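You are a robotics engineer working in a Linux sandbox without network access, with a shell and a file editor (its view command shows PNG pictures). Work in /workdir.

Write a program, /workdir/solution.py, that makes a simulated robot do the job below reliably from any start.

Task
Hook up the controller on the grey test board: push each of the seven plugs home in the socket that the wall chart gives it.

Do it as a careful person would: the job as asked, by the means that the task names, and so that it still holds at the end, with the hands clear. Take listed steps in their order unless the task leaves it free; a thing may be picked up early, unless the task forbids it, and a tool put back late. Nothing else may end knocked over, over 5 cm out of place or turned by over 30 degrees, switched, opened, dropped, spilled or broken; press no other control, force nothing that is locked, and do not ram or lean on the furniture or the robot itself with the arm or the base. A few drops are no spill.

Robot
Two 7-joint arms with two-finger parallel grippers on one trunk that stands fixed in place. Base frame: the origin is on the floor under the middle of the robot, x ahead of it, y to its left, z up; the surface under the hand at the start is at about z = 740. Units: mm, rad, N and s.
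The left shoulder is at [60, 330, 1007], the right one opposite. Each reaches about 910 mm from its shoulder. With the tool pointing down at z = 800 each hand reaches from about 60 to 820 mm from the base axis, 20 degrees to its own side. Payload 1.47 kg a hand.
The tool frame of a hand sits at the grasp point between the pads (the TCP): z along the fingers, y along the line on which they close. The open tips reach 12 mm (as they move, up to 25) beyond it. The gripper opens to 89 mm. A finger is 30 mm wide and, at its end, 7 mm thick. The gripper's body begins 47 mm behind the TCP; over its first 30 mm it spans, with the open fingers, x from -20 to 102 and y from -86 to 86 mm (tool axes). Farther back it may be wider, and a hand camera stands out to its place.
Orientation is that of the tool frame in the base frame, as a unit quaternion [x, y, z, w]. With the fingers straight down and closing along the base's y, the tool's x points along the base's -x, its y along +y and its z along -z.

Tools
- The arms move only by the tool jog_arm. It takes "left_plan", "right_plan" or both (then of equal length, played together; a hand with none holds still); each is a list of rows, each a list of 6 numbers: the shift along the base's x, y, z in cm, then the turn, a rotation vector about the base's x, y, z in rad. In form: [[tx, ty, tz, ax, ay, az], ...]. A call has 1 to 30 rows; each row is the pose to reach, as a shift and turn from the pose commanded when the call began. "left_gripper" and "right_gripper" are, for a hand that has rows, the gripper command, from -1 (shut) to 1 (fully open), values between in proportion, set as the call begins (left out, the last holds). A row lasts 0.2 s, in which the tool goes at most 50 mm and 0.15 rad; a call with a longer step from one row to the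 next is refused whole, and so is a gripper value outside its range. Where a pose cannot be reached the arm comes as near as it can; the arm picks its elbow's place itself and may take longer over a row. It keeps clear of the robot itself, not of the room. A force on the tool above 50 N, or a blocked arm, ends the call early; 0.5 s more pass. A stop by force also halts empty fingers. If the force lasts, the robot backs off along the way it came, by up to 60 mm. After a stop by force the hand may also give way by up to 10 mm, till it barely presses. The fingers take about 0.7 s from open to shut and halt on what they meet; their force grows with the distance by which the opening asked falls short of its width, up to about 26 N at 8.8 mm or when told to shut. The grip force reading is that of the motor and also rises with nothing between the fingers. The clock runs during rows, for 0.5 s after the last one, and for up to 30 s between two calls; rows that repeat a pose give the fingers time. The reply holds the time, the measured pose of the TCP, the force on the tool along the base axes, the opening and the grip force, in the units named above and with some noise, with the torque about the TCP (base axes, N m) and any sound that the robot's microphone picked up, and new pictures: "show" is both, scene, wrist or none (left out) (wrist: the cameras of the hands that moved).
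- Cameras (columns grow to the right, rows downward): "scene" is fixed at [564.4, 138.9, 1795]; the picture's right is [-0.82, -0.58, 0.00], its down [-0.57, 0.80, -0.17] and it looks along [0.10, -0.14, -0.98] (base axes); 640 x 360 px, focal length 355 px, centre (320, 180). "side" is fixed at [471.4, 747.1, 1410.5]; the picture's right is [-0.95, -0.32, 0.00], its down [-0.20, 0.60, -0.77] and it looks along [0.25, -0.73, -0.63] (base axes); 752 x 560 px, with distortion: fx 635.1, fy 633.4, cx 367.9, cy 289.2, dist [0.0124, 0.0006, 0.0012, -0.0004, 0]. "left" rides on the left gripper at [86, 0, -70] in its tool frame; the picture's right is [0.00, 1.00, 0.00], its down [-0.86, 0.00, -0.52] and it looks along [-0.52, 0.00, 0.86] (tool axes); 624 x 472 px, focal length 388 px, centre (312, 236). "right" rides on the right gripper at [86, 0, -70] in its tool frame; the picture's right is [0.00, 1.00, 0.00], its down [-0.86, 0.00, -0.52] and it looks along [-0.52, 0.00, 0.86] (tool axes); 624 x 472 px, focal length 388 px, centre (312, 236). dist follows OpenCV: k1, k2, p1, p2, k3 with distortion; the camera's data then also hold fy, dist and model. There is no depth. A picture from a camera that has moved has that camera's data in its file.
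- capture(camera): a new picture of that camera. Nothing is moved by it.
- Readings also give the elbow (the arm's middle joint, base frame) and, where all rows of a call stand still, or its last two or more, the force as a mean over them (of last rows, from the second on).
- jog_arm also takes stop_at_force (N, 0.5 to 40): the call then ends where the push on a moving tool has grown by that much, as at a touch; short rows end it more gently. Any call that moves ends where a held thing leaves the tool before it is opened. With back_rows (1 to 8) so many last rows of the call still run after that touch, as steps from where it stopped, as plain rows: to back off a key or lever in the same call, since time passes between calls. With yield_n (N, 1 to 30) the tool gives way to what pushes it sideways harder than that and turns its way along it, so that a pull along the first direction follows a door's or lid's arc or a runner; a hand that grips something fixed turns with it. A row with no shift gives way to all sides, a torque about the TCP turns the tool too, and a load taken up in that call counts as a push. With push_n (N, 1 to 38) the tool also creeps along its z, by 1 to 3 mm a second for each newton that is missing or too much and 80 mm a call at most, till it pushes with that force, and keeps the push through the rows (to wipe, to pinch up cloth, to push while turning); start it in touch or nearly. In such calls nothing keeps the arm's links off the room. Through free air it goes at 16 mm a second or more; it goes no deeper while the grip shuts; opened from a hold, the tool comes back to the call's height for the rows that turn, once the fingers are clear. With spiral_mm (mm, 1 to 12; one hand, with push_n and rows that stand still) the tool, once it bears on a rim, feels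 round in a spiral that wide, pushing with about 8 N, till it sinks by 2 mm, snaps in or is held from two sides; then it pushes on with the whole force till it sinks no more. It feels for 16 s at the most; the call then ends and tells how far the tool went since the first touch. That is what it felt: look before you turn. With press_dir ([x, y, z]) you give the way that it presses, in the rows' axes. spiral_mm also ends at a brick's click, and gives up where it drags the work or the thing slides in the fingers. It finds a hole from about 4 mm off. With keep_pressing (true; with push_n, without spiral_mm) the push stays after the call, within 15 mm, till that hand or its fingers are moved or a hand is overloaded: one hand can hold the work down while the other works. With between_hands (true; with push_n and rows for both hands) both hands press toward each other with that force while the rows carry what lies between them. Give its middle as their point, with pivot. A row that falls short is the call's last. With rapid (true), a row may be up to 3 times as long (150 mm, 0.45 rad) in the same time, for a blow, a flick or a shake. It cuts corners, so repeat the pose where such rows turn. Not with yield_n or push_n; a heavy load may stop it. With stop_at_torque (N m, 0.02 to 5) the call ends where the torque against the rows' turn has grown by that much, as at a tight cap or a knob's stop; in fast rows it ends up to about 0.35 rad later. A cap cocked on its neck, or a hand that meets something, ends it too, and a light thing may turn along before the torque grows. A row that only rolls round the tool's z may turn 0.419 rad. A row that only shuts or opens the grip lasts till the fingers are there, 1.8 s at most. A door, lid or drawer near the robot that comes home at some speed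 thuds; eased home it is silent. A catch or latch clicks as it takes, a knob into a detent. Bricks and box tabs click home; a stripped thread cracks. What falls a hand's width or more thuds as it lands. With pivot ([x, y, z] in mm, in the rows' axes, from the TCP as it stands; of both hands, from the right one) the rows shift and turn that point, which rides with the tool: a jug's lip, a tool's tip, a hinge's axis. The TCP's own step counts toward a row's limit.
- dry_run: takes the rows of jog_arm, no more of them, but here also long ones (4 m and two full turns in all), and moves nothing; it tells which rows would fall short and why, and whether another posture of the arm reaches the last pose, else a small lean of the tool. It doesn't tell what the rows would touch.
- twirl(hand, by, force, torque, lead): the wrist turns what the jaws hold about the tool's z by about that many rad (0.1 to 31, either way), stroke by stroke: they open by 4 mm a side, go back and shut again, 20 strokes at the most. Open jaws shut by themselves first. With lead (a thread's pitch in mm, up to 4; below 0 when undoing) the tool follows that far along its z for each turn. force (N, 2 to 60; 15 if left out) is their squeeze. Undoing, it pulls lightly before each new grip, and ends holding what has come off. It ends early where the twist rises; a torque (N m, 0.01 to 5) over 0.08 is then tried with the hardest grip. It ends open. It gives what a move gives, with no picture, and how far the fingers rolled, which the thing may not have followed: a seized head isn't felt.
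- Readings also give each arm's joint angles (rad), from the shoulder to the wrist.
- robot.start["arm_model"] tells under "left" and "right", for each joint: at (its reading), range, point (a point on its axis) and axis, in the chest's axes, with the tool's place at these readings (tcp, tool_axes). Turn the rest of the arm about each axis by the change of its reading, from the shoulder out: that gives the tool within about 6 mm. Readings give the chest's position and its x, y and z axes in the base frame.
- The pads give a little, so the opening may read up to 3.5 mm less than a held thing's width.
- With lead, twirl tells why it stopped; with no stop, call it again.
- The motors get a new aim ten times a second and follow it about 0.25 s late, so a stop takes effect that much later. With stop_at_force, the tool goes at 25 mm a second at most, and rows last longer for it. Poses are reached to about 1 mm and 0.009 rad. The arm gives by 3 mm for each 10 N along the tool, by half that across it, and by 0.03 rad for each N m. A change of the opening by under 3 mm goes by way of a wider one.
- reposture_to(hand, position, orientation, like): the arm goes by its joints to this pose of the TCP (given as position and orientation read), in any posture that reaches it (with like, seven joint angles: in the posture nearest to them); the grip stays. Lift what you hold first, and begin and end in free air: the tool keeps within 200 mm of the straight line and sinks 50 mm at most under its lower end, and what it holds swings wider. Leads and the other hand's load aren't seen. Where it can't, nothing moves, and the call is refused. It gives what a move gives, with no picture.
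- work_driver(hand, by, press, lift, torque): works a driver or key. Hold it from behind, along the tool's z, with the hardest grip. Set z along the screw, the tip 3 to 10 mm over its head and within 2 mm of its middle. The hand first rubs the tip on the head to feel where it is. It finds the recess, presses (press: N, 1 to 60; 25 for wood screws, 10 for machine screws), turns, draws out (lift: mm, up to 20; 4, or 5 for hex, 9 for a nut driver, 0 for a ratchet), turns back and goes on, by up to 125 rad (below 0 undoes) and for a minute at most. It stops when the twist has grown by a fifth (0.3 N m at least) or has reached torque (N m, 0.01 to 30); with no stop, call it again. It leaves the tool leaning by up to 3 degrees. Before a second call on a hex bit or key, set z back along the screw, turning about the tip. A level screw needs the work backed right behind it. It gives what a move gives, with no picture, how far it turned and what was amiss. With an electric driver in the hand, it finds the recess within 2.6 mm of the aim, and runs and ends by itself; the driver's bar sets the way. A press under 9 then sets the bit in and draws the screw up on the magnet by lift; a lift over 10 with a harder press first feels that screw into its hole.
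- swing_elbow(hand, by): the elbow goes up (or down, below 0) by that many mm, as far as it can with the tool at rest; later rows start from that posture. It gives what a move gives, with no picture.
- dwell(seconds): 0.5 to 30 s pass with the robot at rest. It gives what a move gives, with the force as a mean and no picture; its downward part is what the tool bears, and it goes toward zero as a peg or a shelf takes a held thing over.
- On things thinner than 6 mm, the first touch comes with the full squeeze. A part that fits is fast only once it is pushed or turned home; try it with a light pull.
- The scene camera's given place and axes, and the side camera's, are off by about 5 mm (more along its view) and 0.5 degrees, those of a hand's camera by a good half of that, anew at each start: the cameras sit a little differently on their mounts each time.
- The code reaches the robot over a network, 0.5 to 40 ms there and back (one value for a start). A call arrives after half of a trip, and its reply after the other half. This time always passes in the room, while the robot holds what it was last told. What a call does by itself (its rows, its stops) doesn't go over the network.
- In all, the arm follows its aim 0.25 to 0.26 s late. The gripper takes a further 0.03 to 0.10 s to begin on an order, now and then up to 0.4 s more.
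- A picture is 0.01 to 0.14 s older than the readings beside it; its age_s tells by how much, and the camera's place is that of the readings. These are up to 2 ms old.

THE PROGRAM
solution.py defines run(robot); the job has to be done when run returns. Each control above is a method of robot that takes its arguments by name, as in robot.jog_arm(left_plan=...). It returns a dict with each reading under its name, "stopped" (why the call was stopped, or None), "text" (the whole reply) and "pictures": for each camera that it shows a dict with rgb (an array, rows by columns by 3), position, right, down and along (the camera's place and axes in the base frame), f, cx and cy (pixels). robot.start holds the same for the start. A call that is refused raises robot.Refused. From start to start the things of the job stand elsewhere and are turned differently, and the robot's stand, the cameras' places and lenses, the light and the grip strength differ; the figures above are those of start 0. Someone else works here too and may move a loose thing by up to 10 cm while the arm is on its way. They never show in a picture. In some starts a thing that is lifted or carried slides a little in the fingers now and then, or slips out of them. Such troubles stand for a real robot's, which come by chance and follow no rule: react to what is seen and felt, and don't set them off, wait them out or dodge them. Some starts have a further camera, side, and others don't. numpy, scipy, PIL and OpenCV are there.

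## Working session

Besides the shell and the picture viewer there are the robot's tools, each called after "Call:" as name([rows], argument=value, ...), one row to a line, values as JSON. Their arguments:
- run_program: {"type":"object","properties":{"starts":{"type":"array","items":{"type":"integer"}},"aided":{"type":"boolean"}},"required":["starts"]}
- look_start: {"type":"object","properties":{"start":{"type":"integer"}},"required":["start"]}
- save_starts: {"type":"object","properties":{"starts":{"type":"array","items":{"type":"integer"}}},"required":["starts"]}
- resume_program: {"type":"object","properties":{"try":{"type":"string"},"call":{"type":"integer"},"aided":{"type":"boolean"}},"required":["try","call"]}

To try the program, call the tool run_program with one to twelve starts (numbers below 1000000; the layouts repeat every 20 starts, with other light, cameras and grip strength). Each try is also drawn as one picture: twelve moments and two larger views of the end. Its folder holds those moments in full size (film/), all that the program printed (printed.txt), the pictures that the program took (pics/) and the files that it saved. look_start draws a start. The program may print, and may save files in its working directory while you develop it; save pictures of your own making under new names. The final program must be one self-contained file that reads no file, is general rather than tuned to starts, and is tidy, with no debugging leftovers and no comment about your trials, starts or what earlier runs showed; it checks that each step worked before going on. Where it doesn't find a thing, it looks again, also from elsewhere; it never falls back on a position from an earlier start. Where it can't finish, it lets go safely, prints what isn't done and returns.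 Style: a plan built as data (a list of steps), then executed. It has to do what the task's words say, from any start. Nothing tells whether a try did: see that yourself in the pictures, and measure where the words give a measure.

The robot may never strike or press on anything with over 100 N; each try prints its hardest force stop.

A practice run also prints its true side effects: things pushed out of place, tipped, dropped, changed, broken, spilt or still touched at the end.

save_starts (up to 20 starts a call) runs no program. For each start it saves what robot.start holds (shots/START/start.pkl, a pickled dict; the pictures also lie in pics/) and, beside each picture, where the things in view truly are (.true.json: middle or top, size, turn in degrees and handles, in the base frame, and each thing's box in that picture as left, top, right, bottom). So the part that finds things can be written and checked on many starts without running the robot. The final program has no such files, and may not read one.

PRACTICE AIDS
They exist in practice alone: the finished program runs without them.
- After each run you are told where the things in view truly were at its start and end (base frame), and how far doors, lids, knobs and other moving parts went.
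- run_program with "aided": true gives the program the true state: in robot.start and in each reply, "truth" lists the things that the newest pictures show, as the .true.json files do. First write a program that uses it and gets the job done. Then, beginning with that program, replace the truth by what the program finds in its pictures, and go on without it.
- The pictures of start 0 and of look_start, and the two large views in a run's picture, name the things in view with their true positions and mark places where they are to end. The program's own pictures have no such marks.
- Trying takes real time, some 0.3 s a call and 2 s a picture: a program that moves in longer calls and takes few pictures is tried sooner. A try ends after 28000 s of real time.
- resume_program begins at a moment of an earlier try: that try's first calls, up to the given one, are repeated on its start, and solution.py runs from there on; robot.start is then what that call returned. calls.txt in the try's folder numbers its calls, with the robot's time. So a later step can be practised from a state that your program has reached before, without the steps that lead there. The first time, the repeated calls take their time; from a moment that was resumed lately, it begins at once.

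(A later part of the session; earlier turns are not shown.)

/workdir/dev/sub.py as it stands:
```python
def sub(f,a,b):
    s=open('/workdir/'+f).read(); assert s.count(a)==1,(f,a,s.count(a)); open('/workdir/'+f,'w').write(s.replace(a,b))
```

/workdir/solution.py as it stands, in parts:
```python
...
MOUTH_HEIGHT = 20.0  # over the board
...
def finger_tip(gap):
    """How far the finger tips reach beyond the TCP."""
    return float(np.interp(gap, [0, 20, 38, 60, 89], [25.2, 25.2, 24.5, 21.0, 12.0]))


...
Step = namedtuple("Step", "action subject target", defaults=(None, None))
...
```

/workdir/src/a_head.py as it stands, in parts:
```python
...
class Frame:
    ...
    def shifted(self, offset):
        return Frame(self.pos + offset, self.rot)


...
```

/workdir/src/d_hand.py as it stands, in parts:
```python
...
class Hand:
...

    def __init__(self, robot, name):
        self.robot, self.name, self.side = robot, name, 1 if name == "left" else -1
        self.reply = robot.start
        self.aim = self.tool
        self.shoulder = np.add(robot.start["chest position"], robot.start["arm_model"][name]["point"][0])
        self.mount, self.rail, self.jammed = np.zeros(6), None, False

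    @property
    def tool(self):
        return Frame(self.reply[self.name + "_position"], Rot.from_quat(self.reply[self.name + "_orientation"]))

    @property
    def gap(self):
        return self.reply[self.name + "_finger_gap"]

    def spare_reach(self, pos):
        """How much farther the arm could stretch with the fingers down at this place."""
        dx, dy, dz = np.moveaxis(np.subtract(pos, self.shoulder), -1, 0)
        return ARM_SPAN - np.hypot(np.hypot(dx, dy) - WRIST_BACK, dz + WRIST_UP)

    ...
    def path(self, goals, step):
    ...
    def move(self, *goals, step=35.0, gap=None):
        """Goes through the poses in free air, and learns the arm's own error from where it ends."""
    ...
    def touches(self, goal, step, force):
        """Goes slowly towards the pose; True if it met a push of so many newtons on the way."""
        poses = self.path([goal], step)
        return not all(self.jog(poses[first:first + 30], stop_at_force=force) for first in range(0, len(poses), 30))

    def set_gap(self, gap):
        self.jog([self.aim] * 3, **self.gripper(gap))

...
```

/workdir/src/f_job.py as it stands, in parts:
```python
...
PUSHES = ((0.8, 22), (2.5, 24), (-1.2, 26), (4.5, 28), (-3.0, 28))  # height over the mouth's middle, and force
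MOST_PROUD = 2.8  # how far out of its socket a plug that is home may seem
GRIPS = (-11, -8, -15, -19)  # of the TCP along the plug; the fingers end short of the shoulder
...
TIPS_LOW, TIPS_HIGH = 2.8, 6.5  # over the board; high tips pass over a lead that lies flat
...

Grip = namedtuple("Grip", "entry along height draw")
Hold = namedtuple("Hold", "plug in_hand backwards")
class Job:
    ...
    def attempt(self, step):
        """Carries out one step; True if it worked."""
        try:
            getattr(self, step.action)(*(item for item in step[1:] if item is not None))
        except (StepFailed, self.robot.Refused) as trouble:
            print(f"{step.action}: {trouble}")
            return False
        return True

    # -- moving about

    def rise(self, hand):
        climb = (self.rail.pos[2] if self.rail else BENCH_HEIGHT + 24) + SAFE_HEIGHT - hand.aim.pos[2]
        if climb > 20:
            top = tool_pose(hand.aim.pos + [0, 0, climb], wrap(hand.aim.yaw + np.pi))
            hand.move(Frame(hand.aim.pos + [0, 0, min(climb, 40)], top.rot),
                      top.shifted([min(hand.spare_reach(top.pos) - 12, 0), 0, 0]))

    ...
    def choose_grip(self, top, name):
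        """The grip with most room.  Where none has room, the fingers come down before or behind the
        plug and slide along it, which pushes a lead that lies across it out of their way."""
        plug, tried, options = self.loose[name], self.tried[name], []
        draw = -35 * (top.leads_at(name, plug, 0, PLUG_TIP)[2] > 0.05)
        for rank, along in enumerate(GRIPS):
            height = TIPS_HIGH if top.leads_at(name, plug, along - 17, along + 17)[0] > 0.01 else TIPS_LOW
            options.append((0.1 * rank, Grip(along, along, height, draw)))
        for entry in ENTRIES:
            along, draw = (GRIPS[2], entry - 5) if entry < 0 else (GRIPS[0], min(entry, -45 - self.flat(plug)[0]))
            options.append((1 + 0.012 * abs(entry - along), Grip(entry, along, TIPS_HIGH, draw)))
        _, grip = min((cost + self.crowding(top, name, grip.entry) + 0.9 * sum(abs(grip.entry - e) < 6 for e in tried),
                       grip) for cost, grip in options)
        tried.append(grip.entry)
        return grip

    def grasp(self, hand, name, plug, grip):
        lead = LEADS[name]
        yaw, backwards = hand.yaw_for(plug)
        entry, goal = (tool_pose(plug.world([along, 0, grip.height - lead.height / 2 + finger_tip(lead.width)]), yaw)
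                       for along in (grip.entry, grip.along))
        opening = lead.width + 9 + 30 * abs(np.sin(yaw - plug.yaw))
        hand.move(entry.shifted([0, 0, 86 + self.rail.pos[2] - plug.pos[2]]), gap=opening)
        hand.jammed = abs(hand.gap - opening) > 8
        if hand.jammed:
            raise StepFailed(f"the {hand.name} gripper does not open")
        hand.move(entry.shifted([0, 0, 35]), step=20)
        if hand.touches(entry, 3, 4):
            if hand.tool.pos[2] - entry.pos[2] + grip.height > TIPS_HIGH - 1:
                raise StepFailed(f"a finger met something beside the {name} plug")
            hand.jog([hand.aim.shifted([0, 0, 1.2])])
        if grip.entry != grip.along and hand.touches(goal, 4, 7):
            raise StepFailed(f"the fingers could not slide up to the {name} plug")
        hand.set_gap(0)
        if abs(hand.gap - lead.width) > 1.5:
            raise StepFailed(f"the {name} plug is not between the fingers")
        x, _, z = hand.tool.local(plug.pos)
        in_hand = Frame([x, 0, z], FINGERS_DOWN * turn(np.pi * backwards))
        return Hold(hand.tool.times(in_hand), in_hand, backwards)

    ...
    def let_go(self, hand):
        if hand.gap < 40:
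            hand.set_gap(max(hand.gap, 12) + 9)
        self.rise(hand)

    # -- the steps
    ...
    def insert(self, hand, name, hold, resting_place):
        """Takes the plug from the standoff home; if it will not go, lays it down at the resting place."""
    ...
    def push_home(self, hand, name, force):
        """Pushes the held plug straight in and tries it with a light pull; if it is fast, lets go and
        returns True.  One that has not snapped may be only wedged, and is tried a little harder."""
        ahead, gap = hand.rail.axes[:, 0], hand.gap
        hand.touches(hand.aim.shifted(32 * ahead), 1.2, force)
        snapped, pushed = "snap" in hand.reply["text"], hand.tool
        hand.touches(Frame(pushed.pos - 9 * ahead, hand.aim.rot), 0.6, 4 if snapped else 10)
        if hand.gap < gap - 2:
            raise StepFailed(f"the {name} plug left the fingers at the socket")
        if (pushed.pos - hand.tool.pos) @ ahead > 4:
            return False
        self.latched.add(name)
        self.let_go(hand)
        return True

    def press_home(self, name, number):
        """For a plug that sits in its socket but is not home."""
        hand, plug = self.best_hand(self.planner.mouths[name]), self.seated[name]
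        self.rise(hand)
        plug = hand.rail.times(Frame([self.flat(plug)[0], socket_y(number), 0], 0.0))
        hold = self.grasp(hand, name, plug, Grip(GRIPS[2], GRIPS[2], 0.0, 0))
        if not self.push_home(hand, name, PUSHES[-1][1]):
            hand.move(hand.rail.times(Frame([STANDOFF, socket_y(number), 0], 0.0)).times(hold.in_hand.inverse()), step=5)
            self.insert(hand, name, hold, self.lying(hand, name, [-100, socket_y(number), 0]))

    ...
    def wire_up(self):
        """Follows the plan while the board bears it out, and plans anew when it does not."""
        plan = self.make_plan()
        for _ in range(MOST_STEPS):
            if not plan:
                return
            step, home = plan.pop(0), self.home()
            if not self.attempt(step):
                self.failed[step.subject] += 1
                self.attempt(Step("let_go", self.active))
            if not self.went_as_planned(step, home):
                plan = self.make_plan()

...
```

View /tmp/m.png

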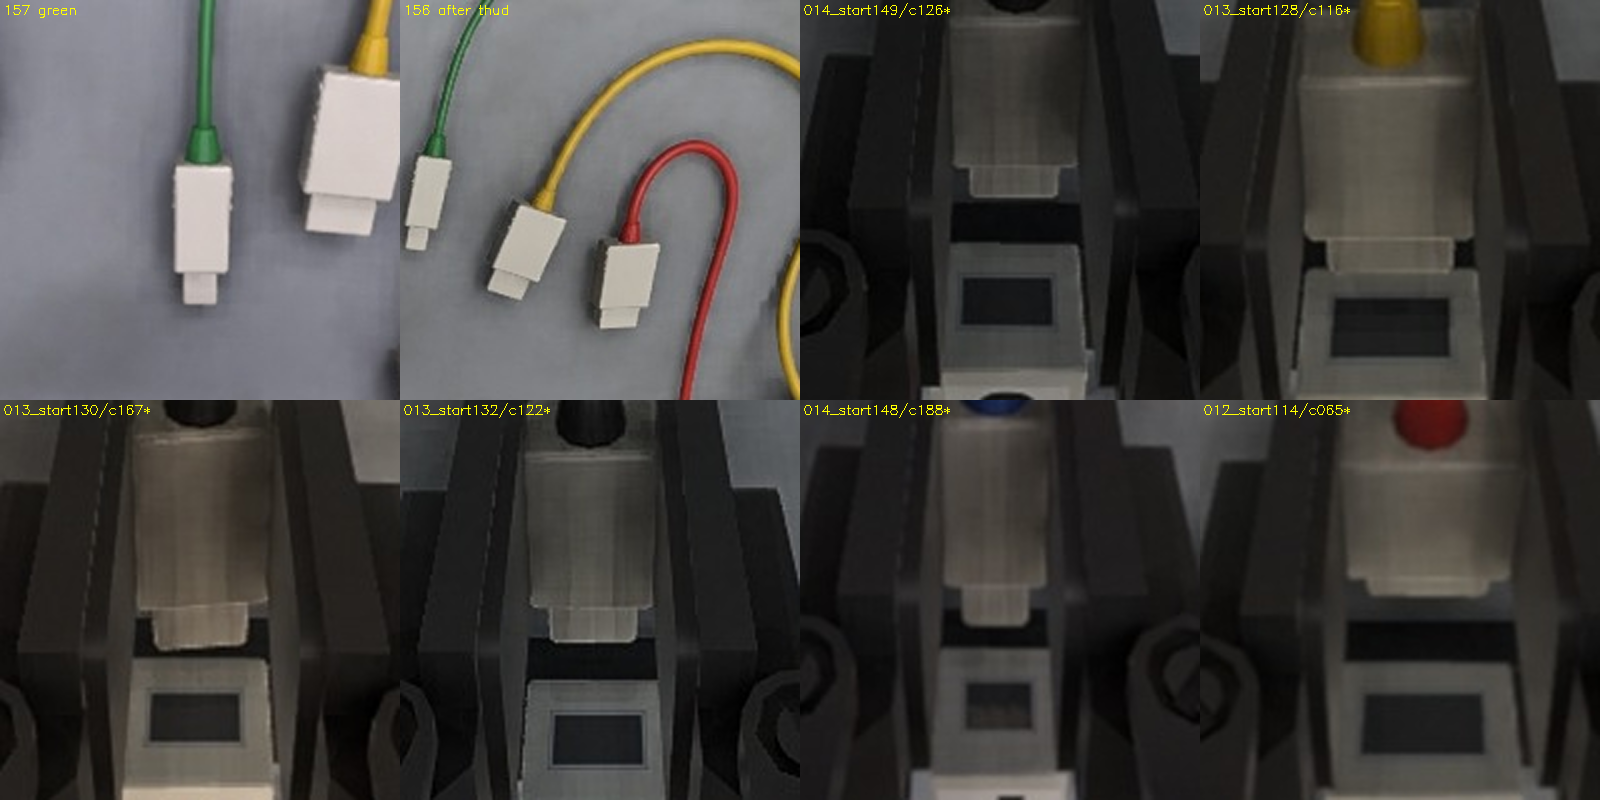

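```bash
cd /workdir && python3 - <<'E'
import sys; sys.path.insert(0,'dev')
from sub import sub
F='src/f_job.py'
sub(F,'''MOST_PROUD = 2.8''','''HARDEST_PUSH = 30
MOST_PROUD = 2.8''')
sub(F,'''returns True.  One that has not snapped may be only wedged, and is tried a little harder."""''','''returns True.  One that is fast without a snap may be only wedged, and is pushed again."""''')
sub(F,'''            return False
        self.latched.add(name)
''','''            return False
        if not snapped and force < HARDEST_PUSH:
            return self.push_home(hand, name, HARDEST_PUSH)
        self.latched.add(name)
''')
sub(F,'self.push_home(hand, name, PUSHES[-1][1])','self.push_home(hand, name, HARDEST_PUSH)')
sub(F,'''        if hand.gap < 40:
            hand.set_gap(max(hand.gap, 12) + 9)
        self.rise(hand)
''','''        """Opens a little, and wide just over the plug, which its lead may twist between the fingers."""
        if hand.gap < 40:
            hand.set_gap(max(hand.gap, 12) + 9)
            hand.move(hand.aim.shifted([0, 0, 17]), step=9)
            hand.set_gap(50)
        self.rise(hand)
''')
sub(F,'''Grip = namedtuple("Grip", "entry along height draw")''','''Grip = namedtuple("Grip", "entry along height draw play", defaults=(0, 9))''')
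sub(F,'''        tried.append(grip.entry)
        return grip
''','''        tried.append(grip.entry)
        return grip if len(tried) % 2 else grip._replace(play=5.5)
''')
sub(F,'opening = lead.width + 9 + 30','opening = lead.width + grip.play + 30')
sub(F,'Grip(GRIPS[2], GRIPS[2], 0.0, 0)','Grip(GRIPS[2], GRIPS[2], 0.0)')
E
grep -n "def rise" -A8 src/f_job.py; grep -n "def park" -A4 src/f_job.py
```

```text
41:    def rise(self, hand):
42-        climb = (self.rail.pos[2] if self.rail else BENCH_HEIGHT + 24) + SAFE_HEIGHT - hand.aim.pos[2]
43-        if climb > 20:
44-            top = tool_pose(hand.aim.pos + [0, 0, climb], wrap(hand.aim.yaw + np.pi))
45-            hand.move(Frame(hand.aim.pos + [0, 0, min(climb, 40)], top.rot),
46-                      top.shifted([min(hand.spare_reach(top.pos) - 12, 0), 0, 0]))
47-
48-    def park(self, hand):
49-        self.let_go(hand)
48:    def park(self, hand):
49-        self.let_go(hand)
50-        hand.travel(tool_pose([500, hand.side * 340, BENCH_HEIGHT + 280]))
51-
52-    def use(self, hand):
```

```bash
cd /workdir && python3 - <<'E'
import sys; sys.path.insert(0,'dev')
from sub import sub
F='src/f_job.py'
sub(F,'''        """Opens a little, and wide just over the plug, which its lead may twist between the fingers."""''','''        """Opens a little, and again just over the plug, which its lead may twist fast between the fingers."""''')
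sub(F,'''            hand.set_gap(50)
        self.rise(hand)
''','''            hand.set_gap(hand.gap + 10)
        self.rise(hand)

    def withdraw(self, hand):
        """After a failed step: lowers what the hand may hold till it rests, and lets go."""
        height = hand.aim.pos[2] - finger_tip(hand.gap) - (self.rail.pos[2] - MOUTH_HEIGHT)
        if hand.holding and height > TIPS_HIGH + 3:
            hand.touches(hand.aim.shifted([0, 0, TIPS_LOW - height]), 3, 3)
        self.let_go(hand)
''')
sub(F,'''self.attempt(Step("let_go", self.active))''','''self.attempt(Step("withdraw", self.active))''')
sub('src/d_hand.py','''    def spare_reach(self, pos):''','''    @property
    def holding(self):
        return 8 < self.gap < 40 and self.reply[self.name + "_grip_force"] > 8

    def spare_reach(self, pos):''')
E
cat dev/naive.py; cat src/*.py dev/tail2.py > solution.py; python3 -m py_compile solution.py && echo ok; python3 -m pyflakes solution.py 2>&1 | head; awk 'length>120{print FILENAME": "FNR": "length}' src/*.py
```

```text
COVER_COST = DRAG_COST = 0.0
DEV_PICS = True
ok
python3.13: No module named pyflakes
src/c_plug.py: 22: 121
src/f_job.py: 359: 121
```

Call:
run_program(starts=[114,156,157,159,2160,3163,4164,5166,6167,7171,8172,9175], aided=true)

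```text
start 114: the program ran to its end; ended at 373 s after 222 calls; force stops 0; side effects: none; picture: runs/015_start114/film.png
truly, at the start (base frame, mm): red lead middle [620.0, 218.0, 749.0]; red lead plug middle [568.0, 178.0, 751.0], turned -87.0 degrees; yellow lead middle [558.0, 212.0, 751.0]; yellow lead plug middle [624.0, 149.0, 751.0], turned -94.0 degrees; green lead middle [491.0, 185.0, 750.0]; green lead plug middle [548.0, 70.0, 750.0], turned -99.0 degrees; purple lead middle [509.0, -90.0, 750.0]; purple lead plug middle [588.0, 37.0, 750.0], turned -89.0 degrees; blue lead middle [541.0, -123.0, 747.0]; blue lead plug middle [584.0, -17.0, 750.0], turned -92.0 degrees; orange lead middle [579.0, -142.0, 752.0]; orange lead plug middle [596.0, -50.0, 750.0], turned -91.0 degrees; black lead middle [647.0, -148.0, 752.0]; black lead plug middle [598.0, -117.0, 750.0], turned -90.0 degrees; yellow nut driver middle [558.0, 463.0, 809.0], turned -90.0 degrees; lithium cell middle [533.0, -377.0, 775.0], turned -90.0 degrees
truly, at the end (base frame, mm): red lead middle [654.0, 207.0, 753.0]; red lead plug middle [689.0, 132.0, 765.0], turned -90.0 degrees; yellow lead middle [598.0, 166.0, 756.0]; yellow lead plug middle [689.0, 86.0, 765.0], turned -91.0 degrees; green lead middle [553.0, 213.0, 754.0]; green lead plug middle [689.0, 178.0, 765.0], turned -90.0 degrees; purple lead middle [555.0, -99.0, 754.0]; purple lead plug middle [689.0, -6.0, 765.0], turned -90.0 degrees; blue lead middle [578.0, -147.0, 751.0]; blue lead plug middle [689.0, -98.0, 765.0], turned -90.0 degrees; orange lead middle [634.0, -86.0, 760.0]; orange lead plug middle [689.0, 40.0, 765.0], turned -90.0 degrees; black lead middle [674.0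, -123.0, 755.0]; black lead plug middle [689.0, -52.0, 765.0], turned -90.0 degrees; yellow nut driver middle [558.0, 463.0, 809.0], turned -90.0 degrees; lithium cell middle [533.0, -377.0, 775.0], turned -90.0 degrees
All seven plugs are home.

start 156: the program ran to its end; ended at 407 s after 241 calls; force stops 0; side effects: none; picture: runs/015_start156/film.png
truly, at the start (base frame, mm): red lead middle [622.0, 269.0, 749.0]; red lead plug middle [584.0, 229.0, 751.0], turned -87.0 degrees; yellow lead middle [551.0, 260.0, 751.0]; yellow lead plug middle [602.0, 183.0, 751.0], turned -96.0 degrees; green lead middle [516.0, 237.0, 750.0]; green lead plug middle [608.0, 138.0, 750.0], turned -97.0 degrees; purple lead middle [525.0, -41.0, 750.0]; purple lead plug middle [626.0, 77.0, 750.0], turned -90.0 degrees; blue lead middle [533.0, -83.0, 748.0]; blue lead plug middle [565.0, 27.0, 750.0], turned -81.0 degrees; orange lead middle [589.0, -86.0, 752.0]; orange lead plug middle [623.0, 3.0, 750.0], turned -96.0 degrees; black lead middle [647.0, -107.0, 752.0]; black lead plug middle [600.0, -87.0, 750.0], turned -87.0 degrees; lithium cell middle [533.0, -327.0, 775.0], turned -90.0 degrees; lithium cell middle [599.0, -327.0, 775.0], turned -90.0 degrees
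truly, at the end (base frame, mm): red lead middle [653.0, 249.0, 753.0]; red lead plug middle [689.0, 182.0, 765.0], turned -90.0 degrees; yellow lead middle [598.0, 218.0, 755.0]; yellow lead plug middle [689.0, 136.0, 765.0], turned -90.0 degrees; green lead middle [554.0, 262.0, 754.0]; green lead plug middle [689.0, 228.0, 765.0], turned -90.0 degrees; purple lead middle [555.0, -50.0, 753.0]; purple lead plug middle [689.0, 44.0, 764.0], turned -90.0 degrees; blue lead middle [579.0, -95.0, 751.0]; blue lead plug middle [689.0, -48.0, 765.0], turned -90.0 degrees; orange lead middle [636.0, -37.0, 757.0]; orange lead plug middle [689.0, 90.0, 765.0], turned -90.0 degrees; black lead middle [675.0, -70.0, 757.0]; black lead plug middle [689.0, -2.0, 765.0], turned -90.0 degrees; lithium cell middle [533.0, -327.0, 775.0], turned -90.0 degrees; lithium cell middle [533.0, -391.0, 775.0], turned -90.0 degrees
All seven plugs are home.

start 157: the program ran to its end; ended at 373 s after 232 calls; force stops 0; side effects: none; picture: runs/015_start157/film.png
truly, at the start (base frame, mm): red lead middle [636.0, 271.0, 749.0]; red lead plug middle [643.0, 233.0, 751.0], turned -78.0 degrees; yellow lead middle [540.0, 273.0, 751.0]; yellow lead plug middle [571.0, 197.0, 751.0], turned -96.0 degrees; green lead middle [503.0, 245.0, 750.0]; green lead plug middle [592.0, 161.0, 750.0], turned -91.0 degrees; purple lead middle [499.0, -37.0, 750.0]; purple lead plug middle [553.0, 102.0, 750.0], turned -87.0 degrees; blue lead middle [554.0, -56.0, 747.0]; blue lead plug middle [599.0, 68.0, 750.0], turned -90.0 degrees; orange lead middle [594.0, -97.0, 752.0]; orange lead plug middle [643.0, -17.0, 750.0], turned -94.0 degrees; black lead middle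 [663.0, -117.0, 751.0]; black lead plug middle [657.0, -94.0, 750.0], turned -85.0 degrees; yellow nut driver middle [558.0, 513.0, 809.0], turned -90.0 degrees; long nut middle [423.0, 558.0, 747.0], turned -90.0 degrees
truly, at the end (base frame, mm): red lead middle [652.0, 244.0, 753.0]; red lead plug middle [689.0, 182.0, 765.0], turned -90.0 degrees; yellow lead middle [598.0, 218.0, 756.0]; yellow lead plug middle [689.0, 136.0, 765.0], turned -90.0 degrees; green lead middle [554.0, 261.0, 755.0]; green lead plug middle [689.0, 228.0, 765.0], turned -90.0 degrees; purple lead middle [555.0, -50.0, 753.0]; purple lead plug middle [689.0, 44.0, 765.0], turned -90.0 degrees; blue lead middle [578.0, -101.0, 750.0]; blue lead plug middle [689.0, -48.0, 765.0], turned -90.0 degrees; orange lead middle [637.0, -37.0, 756.0]; orange lead plug middle [689.0, 90.0, 765.0], turned -90.0 degrees; black lead middle [675.0, -57.0, 756.0]; black lead plug middle [689.0, -2.0, 765.0], turned -90.0 degrees; lithium cell middle [533.0, -327.0, 775.0], turned -90.0 degrees; lithium cell middle [533.0, -391.0, 775.0], turned -90.0 degrees
All seven plugs are home.

start 159: the program ran to its end; ended at 385 s after 238 calls; force stops 0; side effects: none; picture: runs/015_start159/film.png
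truly, at the start (base frame, mm): red lead middle [626.0, 190.0, 749.0]; red lead plug middle [608.0, 173.0, 751.0], turned -87.0 degrees; yellow lead middle [550.0, 169.0, 751.0]; yellow lead plug middle [600.0, 96.0, 751.0], turned -91.0 degrees; green lead middle [492.0, 138.0, 750.0]; green lead plug middle [554.0, 22.0, 750.0], turned -103.0 degrees; purple lead middle [513.0, -146.0, 750.0]; purple lead plug middle [606.0, -23.0, 750.0], turned -82.0 degrees; blue lead middle [545.0, -179.0, 747.0]; blue lead plug middle [602.0, -75.0, 750.0], turned -82.0 degrees; orange lead middle [593.0, -188.0, 752.0]; orange lead plug middle [639.0, -109.0, 750.0], turned -97.0 degrees; black lead middle [656.0, -195.0, 751.0]; black lead plug middle [632.0, -157.0, 750.0], turned -88.0 degrees; lithium cell middle [533.0, -427.0, 775.0], turned -90.0 degrees; lithium cell middle [599.0, -427.0, 775.0], turned -90.0 degrees
truly, at the end (base frame, mm): red lead middle [653.0, 139.0, 752.0]; red lead plug middle [689.0, 82.0, 764.0], turned -90.0 degrees; yellow lead middle [598.0, 120.0, 756.0]; yellow lead plug middle [689.0, 36.0, 765.0], turned -90.0 degrees; green lead middle [553.0, 163.0, 755.0]; green lead plug middle [689.0, 128.0, 765.0], turned -90.0 degrees; purple lead middle [555.0, -148.0, 755.0]; purple lead plug middle [689.0, -56.0, 765.0], turned -90.0 degrees; blue lead middle [579.0, -195.0, 752.0]; blue lead plug middle [689.0, -148.0, 765.0], turned -90.0 degrees; orange lead middle [632.0, -135.0, 762.0]; orange lead plug middle [689.0, -10.0, 765.0], turned -90.0 degrees; black lead middle [675.0, -161.0, 755.0]; black lead plug middle [689.0, -102.0, 765.0], turned -90.0 degrees; yellow nut driver middle [558.0, 413.0, 809.0], turned -90.0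 degrees; lithium cell middle [533.0, -427.0, 775.0], turned -90.0 degrees
All seven plugs are home.

start 2160: the program ran to its end; ended at 385 s after 232 calls; force stops 0; side effects: none; picture: runs/015_start2160/film.png
truly, at the start (base frame, mm): red lead middle [625.0, 239.0, 749.0]; red lead plug middle [601.0, 217.0, 751.0], turned -88.0 degrees; yellow lead middle [562.0, 212.0, 751.0]; yellow lead plug middle [625.0, 130.0, 751.0], turned -101.0 degrees; green lead middle [486.0, 192.0, 749.0]; green lead plug middle [546.0, 85.0, 750.0], turned -97.0 degrees; purple lead middle [497.0, -91.0, 750.0]; purple lead plug middle [558.0, 43.0, 750.0], turned -88.0 degrees; blue lead middle [566.0, -103.0, 749.0]; blue lead plug middle [630.0, 13.0, 750.0], turned -90.0 degrees; orange lead middle [587.0, -155.0, 752.0]; orange lead plug middle [631.0, -86.0, 750.0], turned -90.0 degrees; black lead middle [662.0, -166.0, 751.0]; black lead plug middle [652.0, -148.0, 750.0], turned -91.0 degrees; lithium cell middle [533.0, -377.0, 775.0], turned -90.0 degrees; lithium cell middle [599.0, -377.0, 775.0], turned -90.0 degrees
truly, at the end (base frame, mm): red lead middle [653.0, 192.0, 754.0]; red lead plug middle [689.0, 132.0, 765.0], turned -90.0 degrees; yellow lead middle [598.0, 171.0, 756.0]; yellow lead plug middle [689.0, 86.0, 765.0], turned -90.0 degrees; green lead middle [553.0, 213.0, 755.0]; green lead plug middle [689.0, 178.0, 765.0], turned -90.0 degrees; purple lead middle [555.0, -99.0, 754.0]; purple lead plug middle [689.0, -6.0, 765.0], turned -90.0 degrees; blue lead middle [578.0, -147.0, 751.0]; blue lead plug middle [689.0, -98.0, 765.0], turned -90.0 degrees; orange lead middle [637.0, -85.0, 757.0]; orange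 lead plug middle [689.0, 40.0, 765.0], turned -90.0 degrees; black lead middle [675.0, -107.0, 757.0]; black lead plug middle [689.0, -52.0, 765.0], turned -90.0 degrees; yellow nut driver middle [558.0, 463.0, 809.0], turned -90.0 degrees; lithium cell middle [533.0, -377.0, 775.0], turned -90.0 degrees
All seven plugs are home.

start 3163: the program ran to its end; ended at 337 s after 202 calls; force stops 0; side effects: none; picture: runs/015_start3163/film.png
truly, at the start (base frame, mm): red lead middle [632.0, 334.0, 749.0]; red lead plug middle [633.0, 306.0, 751.0], turned -84.0 degrees; yellow lead middle [564.0, 305.0, 751.0]; yellow lead plug middle [632.0, 226.0, 751.0], turned -99.0 degrees; green lead middle [501.0, 288.0, 750.0]; green lead plug middle [579.0, 188.0, 750.0], turned -94.0 degrees; purple lead middle [508.0, 7.0, 750.0]; purple lead plug middle [591.0, 137.0, 750.0], turned -83.0 degrees; blue lead middle [545.0, -16.0, 747.0]; blue lead plug middle [589.0, 98.0, 750.0], turned -91.0 degrees; orange lead middle [573.0, -54.0, 753.0]; orange lead plug middle [580.0, 21.0, 750.0], turned -98.0 degrees; black lead middle [659.0, -62.0, 751.0]; black lead plug middle [642.0, -37.0, 750.0], turned -86.0 degrees; lithium cell middle [533.0, -277.0, 775.0], turned -90.0 degrees; yellow nut driver middle [558.0, 563.0, 809.0], turned -90.0 degrees
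truly, at the end (base frame, mm): red lead middle [652.0, 289.0, 754.0]; red lead plug middle [689.0, 232.0, 765.0], turned -90.0 degrees; yellow lead middle [598.0, 269.0, 755.0]; yellow lead plug middle [689.0, 186.0, 765.0], turned -90.0 degrees; green lead middle [554.0, 312.0, 755.0]; green lead plug middle [689.0, 278.0, 765.0], turned -90.0 degrees; purple lead middle [555.0, 1.0, 755.0]; purple lead plug middle [689.0, 94.0, 765.0], turned -90.0 degrees; blue lead middle [578.0, -49.0, 751.0]; blue lead plug middle [689.0, 2.0, 765.0], turned -90.0 degrees; orange lead middle [638.0, 15.0, 761.0]; orange lead plug middle [689.0, 140.0, 765.0], turned -90.0 degrees; black lead middle [675.0, -9.0, 754.0]; black lead plug middle [689.0, 48.0, 765.0], turned -90.0 degrees; lithium cell middle [533.0, -341.0, 775.0], turned -90.0 degrees; lithium cell middle [533.0, -277.0, 775.0], turned -90.0 degrees
All seven plugs are home.

start 4164: the program ran to its end; ended at 350 s after 218 calls; force stops 0; side effects: none; picture: runs/015_start4164/film.png
truly, at the start (base frame, mm): red lead middle [626.0, 218.0, 749.0]; red lead plug middle [605.0, 177.0, 751.0], turned -83.0 degrees; yellow lead middle [543.0, 212.0, 751.0]; yellow lead plug middle [580.0, 136.0, 751.0], turned -91.0 degrees; green lead middle [488.0, 194.0, 749.0]; green lead plug middle [555.0, 96.0, 750.0], turned -93.0 degrees; purple lead middle [516.0, -93.0, 750.0]; purple lead plug middle [609.0, 36.0, 750.0], turned -76.0 degrees; blue lead middle [555.0, -125.0, 747.0]; blue lead plug middle [626.0, -29.0, 750.0], turned -88.0 degrees; orange lead middle [571.0, -152.0, 753.0]; orange lead plug middle [569.0, -64.0, 750.0], turned -91.0 degrees; black lead middle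 [654.0, -139.0, 751.0]; black lead plug middle [627.0, -97.0, 750.0], turned -93.0 degrees; yellow nut driver middle [558.0, 463.0, 809.0], turned -90.0 degrees; front end cover middle [533.0, 573.0, 750.0], turned -105.0 degrees
truly, at the end (base frame, mm): red lead middle [652.0, 195.0, 754.0]; red lead plug middle [689.0, 132.0, 765.0], turned -90.0 degrees; yellow lead middle [598.0, 168.0, 756.0]; yellow lead plug middle [689.0, 86.0, 765.0], turned -90.0 degrees; green lead middle [554.0, 212.0, 755.0]; green lead plug middle [689.0, 178.0, 765.0], turned -90.0 degrees; purple lead middle [555.0, -98.0, 755.0]; purple lead plug middle [689.0, -6.0, 765.0], turned -90.0 degrees; blue lead middle [579.0, -145.0, 751.0]; blue lead plug middle [689.0, -98.0, 765.0], turned -90.0 degrees; orange lead middle [637.0, -87.0, 760.0]; orange lead plug middle [689.0, 40.0, 765.0], turned -90.0 degrees; black lead middle [673.0, -116.0, 754.0]; black lead plug middle [689.0, -52.0, 765.0], turned -90.0 degrees; yellow nut driver middle [558.0, 463.0, 809.0], turned -90.0 degrees; lithium cell middle [533.0, -377.0, 775.0], turned -90.0 degrees
All seven plugs are home.

start 5166: the program ran to its end; ended at 400 s after 241 calls; force stops 0; side effects: none; picture: runs/015_start5166/film.png
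truly, at the start (base frame, mm): red lead middle [622.0, 117.0, 749.0]; red lead plug middle [579.0, 74.0, 751.0], turned -89.0 degrees; yellow lead middle [553.0, 105.0, 751.0]; yellow lead plug middle [604.0, 27.0, 751.0], turned -91.0 degrees; green lead middle [488.0, 93.0, 749.0]; green lead plug middle [553.0, -12.0, 750.0], turned -99.0 degrees; purple lead middle [526.0, -186.0, 750.0]; purple lead plug middle [618.0, -59.0, 750.0], turned -89.0 degrees; blue lead middle [552.0, -222.0, 747.0]; blue lead plug middle [613.0, -109.0, 750.0], turned -79.0 degrees; orange lead middle [587.0, -258.0, 752.0]; orange lead plug middle [632.0, -199.0, 750.0], turned -102.0 degrees; black lead middle [655.0, -264.0, 751.0]; black lead plug middle [626.0, -244.0, 750.0], turned -86.0 degrees; yellow nut driver middle [558.0, 363.0, 809.0], turned -90.0 degrees; long nut middle [423.0, 408.0, 747.0], turned -90.0 degrees
truly, at the end (base frame, mm): red lead middle [653.0, 101.0, 754.0]; red lead plug middle [689.0, 32.0, 765.0], turned -90.0 degrees; yellow lead middle [598.0, 68.0, 756.0]; yellow lead plug middle [689.0, -14.0, 765.0], turned -90.0 degrees; green lead middle [554.0, 112.0, 755.0]; green lead plug middle [689.0, 78.0, 765.0], turned -90.0 degrees; purple lead middle [555.0, -199.0, 754.0]; purple lead plug middle [689.0, -106.0, 765.0], turned -90.0 degrees; blue lead middle [578.0, -248.0, 751.0]; blue lead plug middle [689.0, -198.0, 765.0], turned -90.0 degrees; orange lead middle [637.0, -185.0, 756.0]; orange lead plug middle [689.0, -60.0, 765.0], turned -90.0 degrees; black lead middle [675.0, -209.0, 757.0]; black lead plug middle [689.0, -152.0, 765.0], turned -90.0 degrees; yellow nut driver middle [558.0, 363.0, 809.0], turned -90.0 degrees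; lithium cell middle [533.0, -477.0, 775.0], turned -90.0 degrees
All seven plugs are home.

start 6167: the program ran to its end; ended at 331 s after 204 calls; force stops 0; side effects: none; picture: runs/015_start6167/film.png
truly, at the start (base frame, mm): red lead middle [627.0, 232.0, 749.0]; red lead plug middle [613.0, 200.0, 751.0], turned -84.0 degrees; yellow lead middle [539.0, 209.0, 751.0]; yellow lead plug middle [565.0, 124.0, 751.0], turned -96.0 degrees; green lead middle [500.0, 187.0, 750.0]; green lead plug middle [573.0, 80.0, 750.0], turned -99.0 degrees; purple lead middle [498.0, -97.0, 750.0]; purple lead plug middle [574.0, 24.0, 750.0], turned -88.0 degrees; blue lead middle [531.0, -129.0, 747.0]; blue lead plug middle [558.0, -19.0, 750.0], turned -85.0 degrees; orange lead middle [587.0, -143.0, 752.0]; orange lead plug middle [624.0, -65.0, 750.0], turned -98.0 degrees; black lead middle [652.0, -147.0, 751.0]; black lead plug middle [619.0, -109.0, 750.0], turned -86.0 degrees; yellow nut driver middle [558.0, 463.0, 809.0], turned -90.0 degrees; lithium cell middle [533.0, -377.0, 775.0], turned -90.0 degrees
truly, at the end (base frame, mm): red lead middle [652.0, 193.0, 754.0]; red lead plug middle [689.0, 132.0, 765.0], turned -90.0 degrees; yellow lead middle [598.0, 168.0, 756.0]; yellow lead plug middle [689.0, 86.0, 765.0], turned -90.0 degrees; green lead middle [553.0, 212.0, 755.0]; green lead plug middle [689.0, 178.0, 765.0], turned -90.0 degrees; purple lead middle [556.0, -98.0, 755.0]; purple lead plug middle [689.0, -6.0, 765.0], turned -90.0 degrees; blue lead middle [578.0, -147.0, 752.0]; blue lead plug middle [689.0, -98.0, 765.0], turned -90.0 degrees; orange lead middle [633.0, -85.0, 761.0]; orange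 lead plug middle [689.0, 40.0, 765.0], turned -90.0 degrees; black lead middle [674.0, -114.0, 755.0]; black lead plug middle [689.0, -52.0, 765.0], turned -90.0 degrees; yellow nut driver middle [558.0, 463.0, 809.0], turned -90.0 degrees; lithium cell middle [533.0, -377.0, 775.0], turned -90.0 degrees
All seven plugs are home.

start 7171: the program ran to its end; ended at 393 s after 234 calls; force stops 0; side effects: none; picture: runs/015_start7171/film.png
truly, at the start (base frame, mm): red lead middle [623.0, 219.0, 749.0]; red lead plug middle [588.0, 186.0, 751.0], turned -78.0 degrees; yellow lead middle [549.0, 209.0, 751.0]; yellow lead plug middle [596.0, 133.0, 751.0], turned -93.0 degrees; green lead middle [515.0, 186.0, 750.0]; green lead plug middle [605.0, 85.0, 750.0], turned -97.0 degrees; purple lead middle [507.0, -95.0, 750.0]; purple lead plug middle [593.0, 32.0, 750.0], turned -81.0 degrees; blue lead middle [542.0, -134.0, 747.0]; blue lead plug middle [595.0, -31.0, 750.0], turned -90.0 degrees; orange lead middle [572.0, -165.0, 752.0]; orange lead plug middle [583.0, -96.0, 750.0], turned -96.0 degrees; black lead middle [664.0, -169.0, 751.0]; black lead plug middle [659.0, -150.0, 750.0], turned -83.0 degrees; yellow nut driver middle [558.0, 463.0, 809.0], turned -90.0 degrees; lithium cell middle [533.0, -377.0, 775.0], turned -90.0 degrees
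truly, at the end (base frame, mm): red lead middle [653.0, 198.0, 753.0]; red lead plug middle [689.0, 132.0, 765.0], turned -90.0 degrees; yellow lead middle [598.0, 168.0, 754.0]; yellow lead plug middle [689.0, 86.0, 764.0], turned -90.0 degrees; green lead middle [553.0, 213.0, 755.0]; green lead plug middle [689.0, 178.0, 765.0], turned -90.0 degrees; purple lead middle [555.0, -98.0, 755.0]; purple lead plug middle [689.0, -6.0, 765.0], turned -90.0 degrees; blue lead middle [578.0, -150.0, 751.0]; blue lead plug middle [689.0, -98.0, 765.0], turned -90.0 degrees; orange lead middle [637.0, -84.0, 761.0]; orange lead plug middle [689.0, 40.0, 765.0], turned -90.0 degrees; black lead middle [675.0, -105.0, 754.0]; black lead plug middle [689.0, -51.0, 765.0], turned -90.0 degrees; yellow nut driver middle [558.0, 463.0, 809.0], turned -90.0 degrees; lithium cell middle [533.0, -377.0, 775.0], turned -90.0 degrees
All seven plugs are home.

start 8172: the program ran to its end; ended at 338 s after 210 calls; force stops 0; side effects: none; picture: runs/015_start8172/film.png
truly, at the start (base frame, mm): red lead middle [631.0, 274.0, 749.0]; red lead plug middle [627.0, 236.0, 751.0], turned -81.0 degrees; yellow lead middle [538.0, 278.0, 751.0]; yellow lead plug middle [566.0, 205.0, 751.0], turned -96.0 degrees; green lead middle [486.0, 249.0, 749.0]; green lead plug middle [556.0, 157.0, 750.0], turned -93.0 degrees; purple lead middle [500.0, -45.0, 750.0]; purple lead plug middle [575.0, 83.0, 750.0], turned -83.0 degrees; blue lead middle [531.0, -80.0, 747.0]; blue lead plug middle [561.0, 24.0, 750.0], turned -91.0 degrees; orange lead middle [573.0, -107.0, 752.0]; orange lead plug middle [585.0, -25.0, 750.0], turned -89.0 degrees; black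 lead middle [653.0, -99.0, 751.0]; black lead plug middle [620.0, -62.0, 750.0], turned -84.0 degrees; yellow nut driver middle [558.0, 513.0, 809.0], turned -90.0 degrees; lithium cell middle [533.0, -327.0, 775.0], turned -90.0 degrees
truly, at the end (base frame, mm): red lead middle [652.0, 243.0, 754.0]; red lead plug middle [689.0, 182.0, 765.0], turned -89.0 degrees; yellow lead middle [598.0, 218.0, 755.0]; yellow lead plug middle [689.0, 136.0, 765.0], turned -90.0 degrees; green lead middle [554.0, 261.0, 755.0]; green lead plug middle [689.0, 228.0, 765.0], turned -90.0 degrees; purple lead middle [555.0, -48.0, 755.0]; purple lead plug middle [689.0, 44.0, 765.0], turned -90.0 degrees; blue lead middle [578.0, -97.0, 751.0]; blue lead plug middle [689.0, -48.0, 765.0], turned -90.0 degrees; orange lead middle [636.0, -35.0, 761.0]; orange lead plug middle [689.0, 90.0, 765.0], turned -90.0 degrees; black lead middle [674.0, -64.0, 754.0]; black lead plug middle [689.0, -2.0, 765.0], turned -90.0 degrees; lithium cell middle [533.0, -327.0, 775.0], turned -90.0 degrees; lithium cell middle [533.0, -391.0, 775.0], turned -90.0 degrees
All seven plugs are home.

start 9175: the program ran to its end; ended at 353 s after 210 calls; force stops 0; side effects: none; picture: runs/015_start9175/film.png
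truly, at the start (base frame, mm): red lead middle [622.0, 273.0, 749.0]; red lead plug middle [582.0, 237.0, 751.0], turned -88.0 degrees; yellow lead middle [561.0, 247.0, 751.0]; yellow lead plug middle [623.0, 170.0, 751.0], turned -87.0 degrees; green lead middle [482.0, 247.0, 749.0]; green lead plug middle [545.0, 153.0, 750.0], turned -90.0 degrees; purple lead middle [518.0, -46.0, 750.0]; purple lead plug middle [621.0, 66.0, 750.0], turned -85.0 degrees; blue lead middle [533.0, -83.0, 747.0]; blue lead plug middle [563.0, 31.0, 750.0], turned -86.0 degrees; orange lead middle [571.0, -101.0, 752.0]; orange lead plug middle [573.0, -24.0, 750.0], turned -101.0 degrees; black lead middle [645.0, -104.0, 752.0]; black lead plug middle [587.0, -74.0, 750.0], turned -86.0 degrees; lithium cell middle [533.0, -327.0, 775.0], turned -90.0 degrees; lithium cell middle [599.0, -327.0, 775.0], turned -90.0 degrees
truly, at the end (base frame, mm): red lead middle [653.0, 249.0, 754.0]; red lead plug middle [689.0, 182.0, 765.0], turned -90.0 degrees; yellow lead middle [598.0, 219.0, 756.0]; yellow lead plug middle [689.0, 136.0, 765.0], turned -90.0 degrees; green lead middle [554.0, 262.0, 755.0]; green lead plug middle [689.0, 228.0, 765.0], turned -90.0 degrees; purple lead middle [555.0, -47.0, 754.0]; purple lead plug middle [689.0, 44.0, 765.0], turned -90.0 degrees; blue lead middle [578.0, -101.0, 751.0]; blue lead plug middle [689.0, -48.0, 765.0], turned -90.0 degrees; orange lead middle [634.0, -37.0, 760.0]; orange lead plug middle [689.0, 90.0, 765.0], turned -90.0 degrees; black lead middle [675.0, -78.0, 755.0]; black lead plug middle [689.0, -2.0, 765.0], turned -90.0 degrees; lithium cell middle [533.0, -327.0, 775.0], turned -90.0 degrees; lithium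 cell middle [533.0, -391.0, 775.0], turned -90.0 degrees
All seven plugs are home.
```

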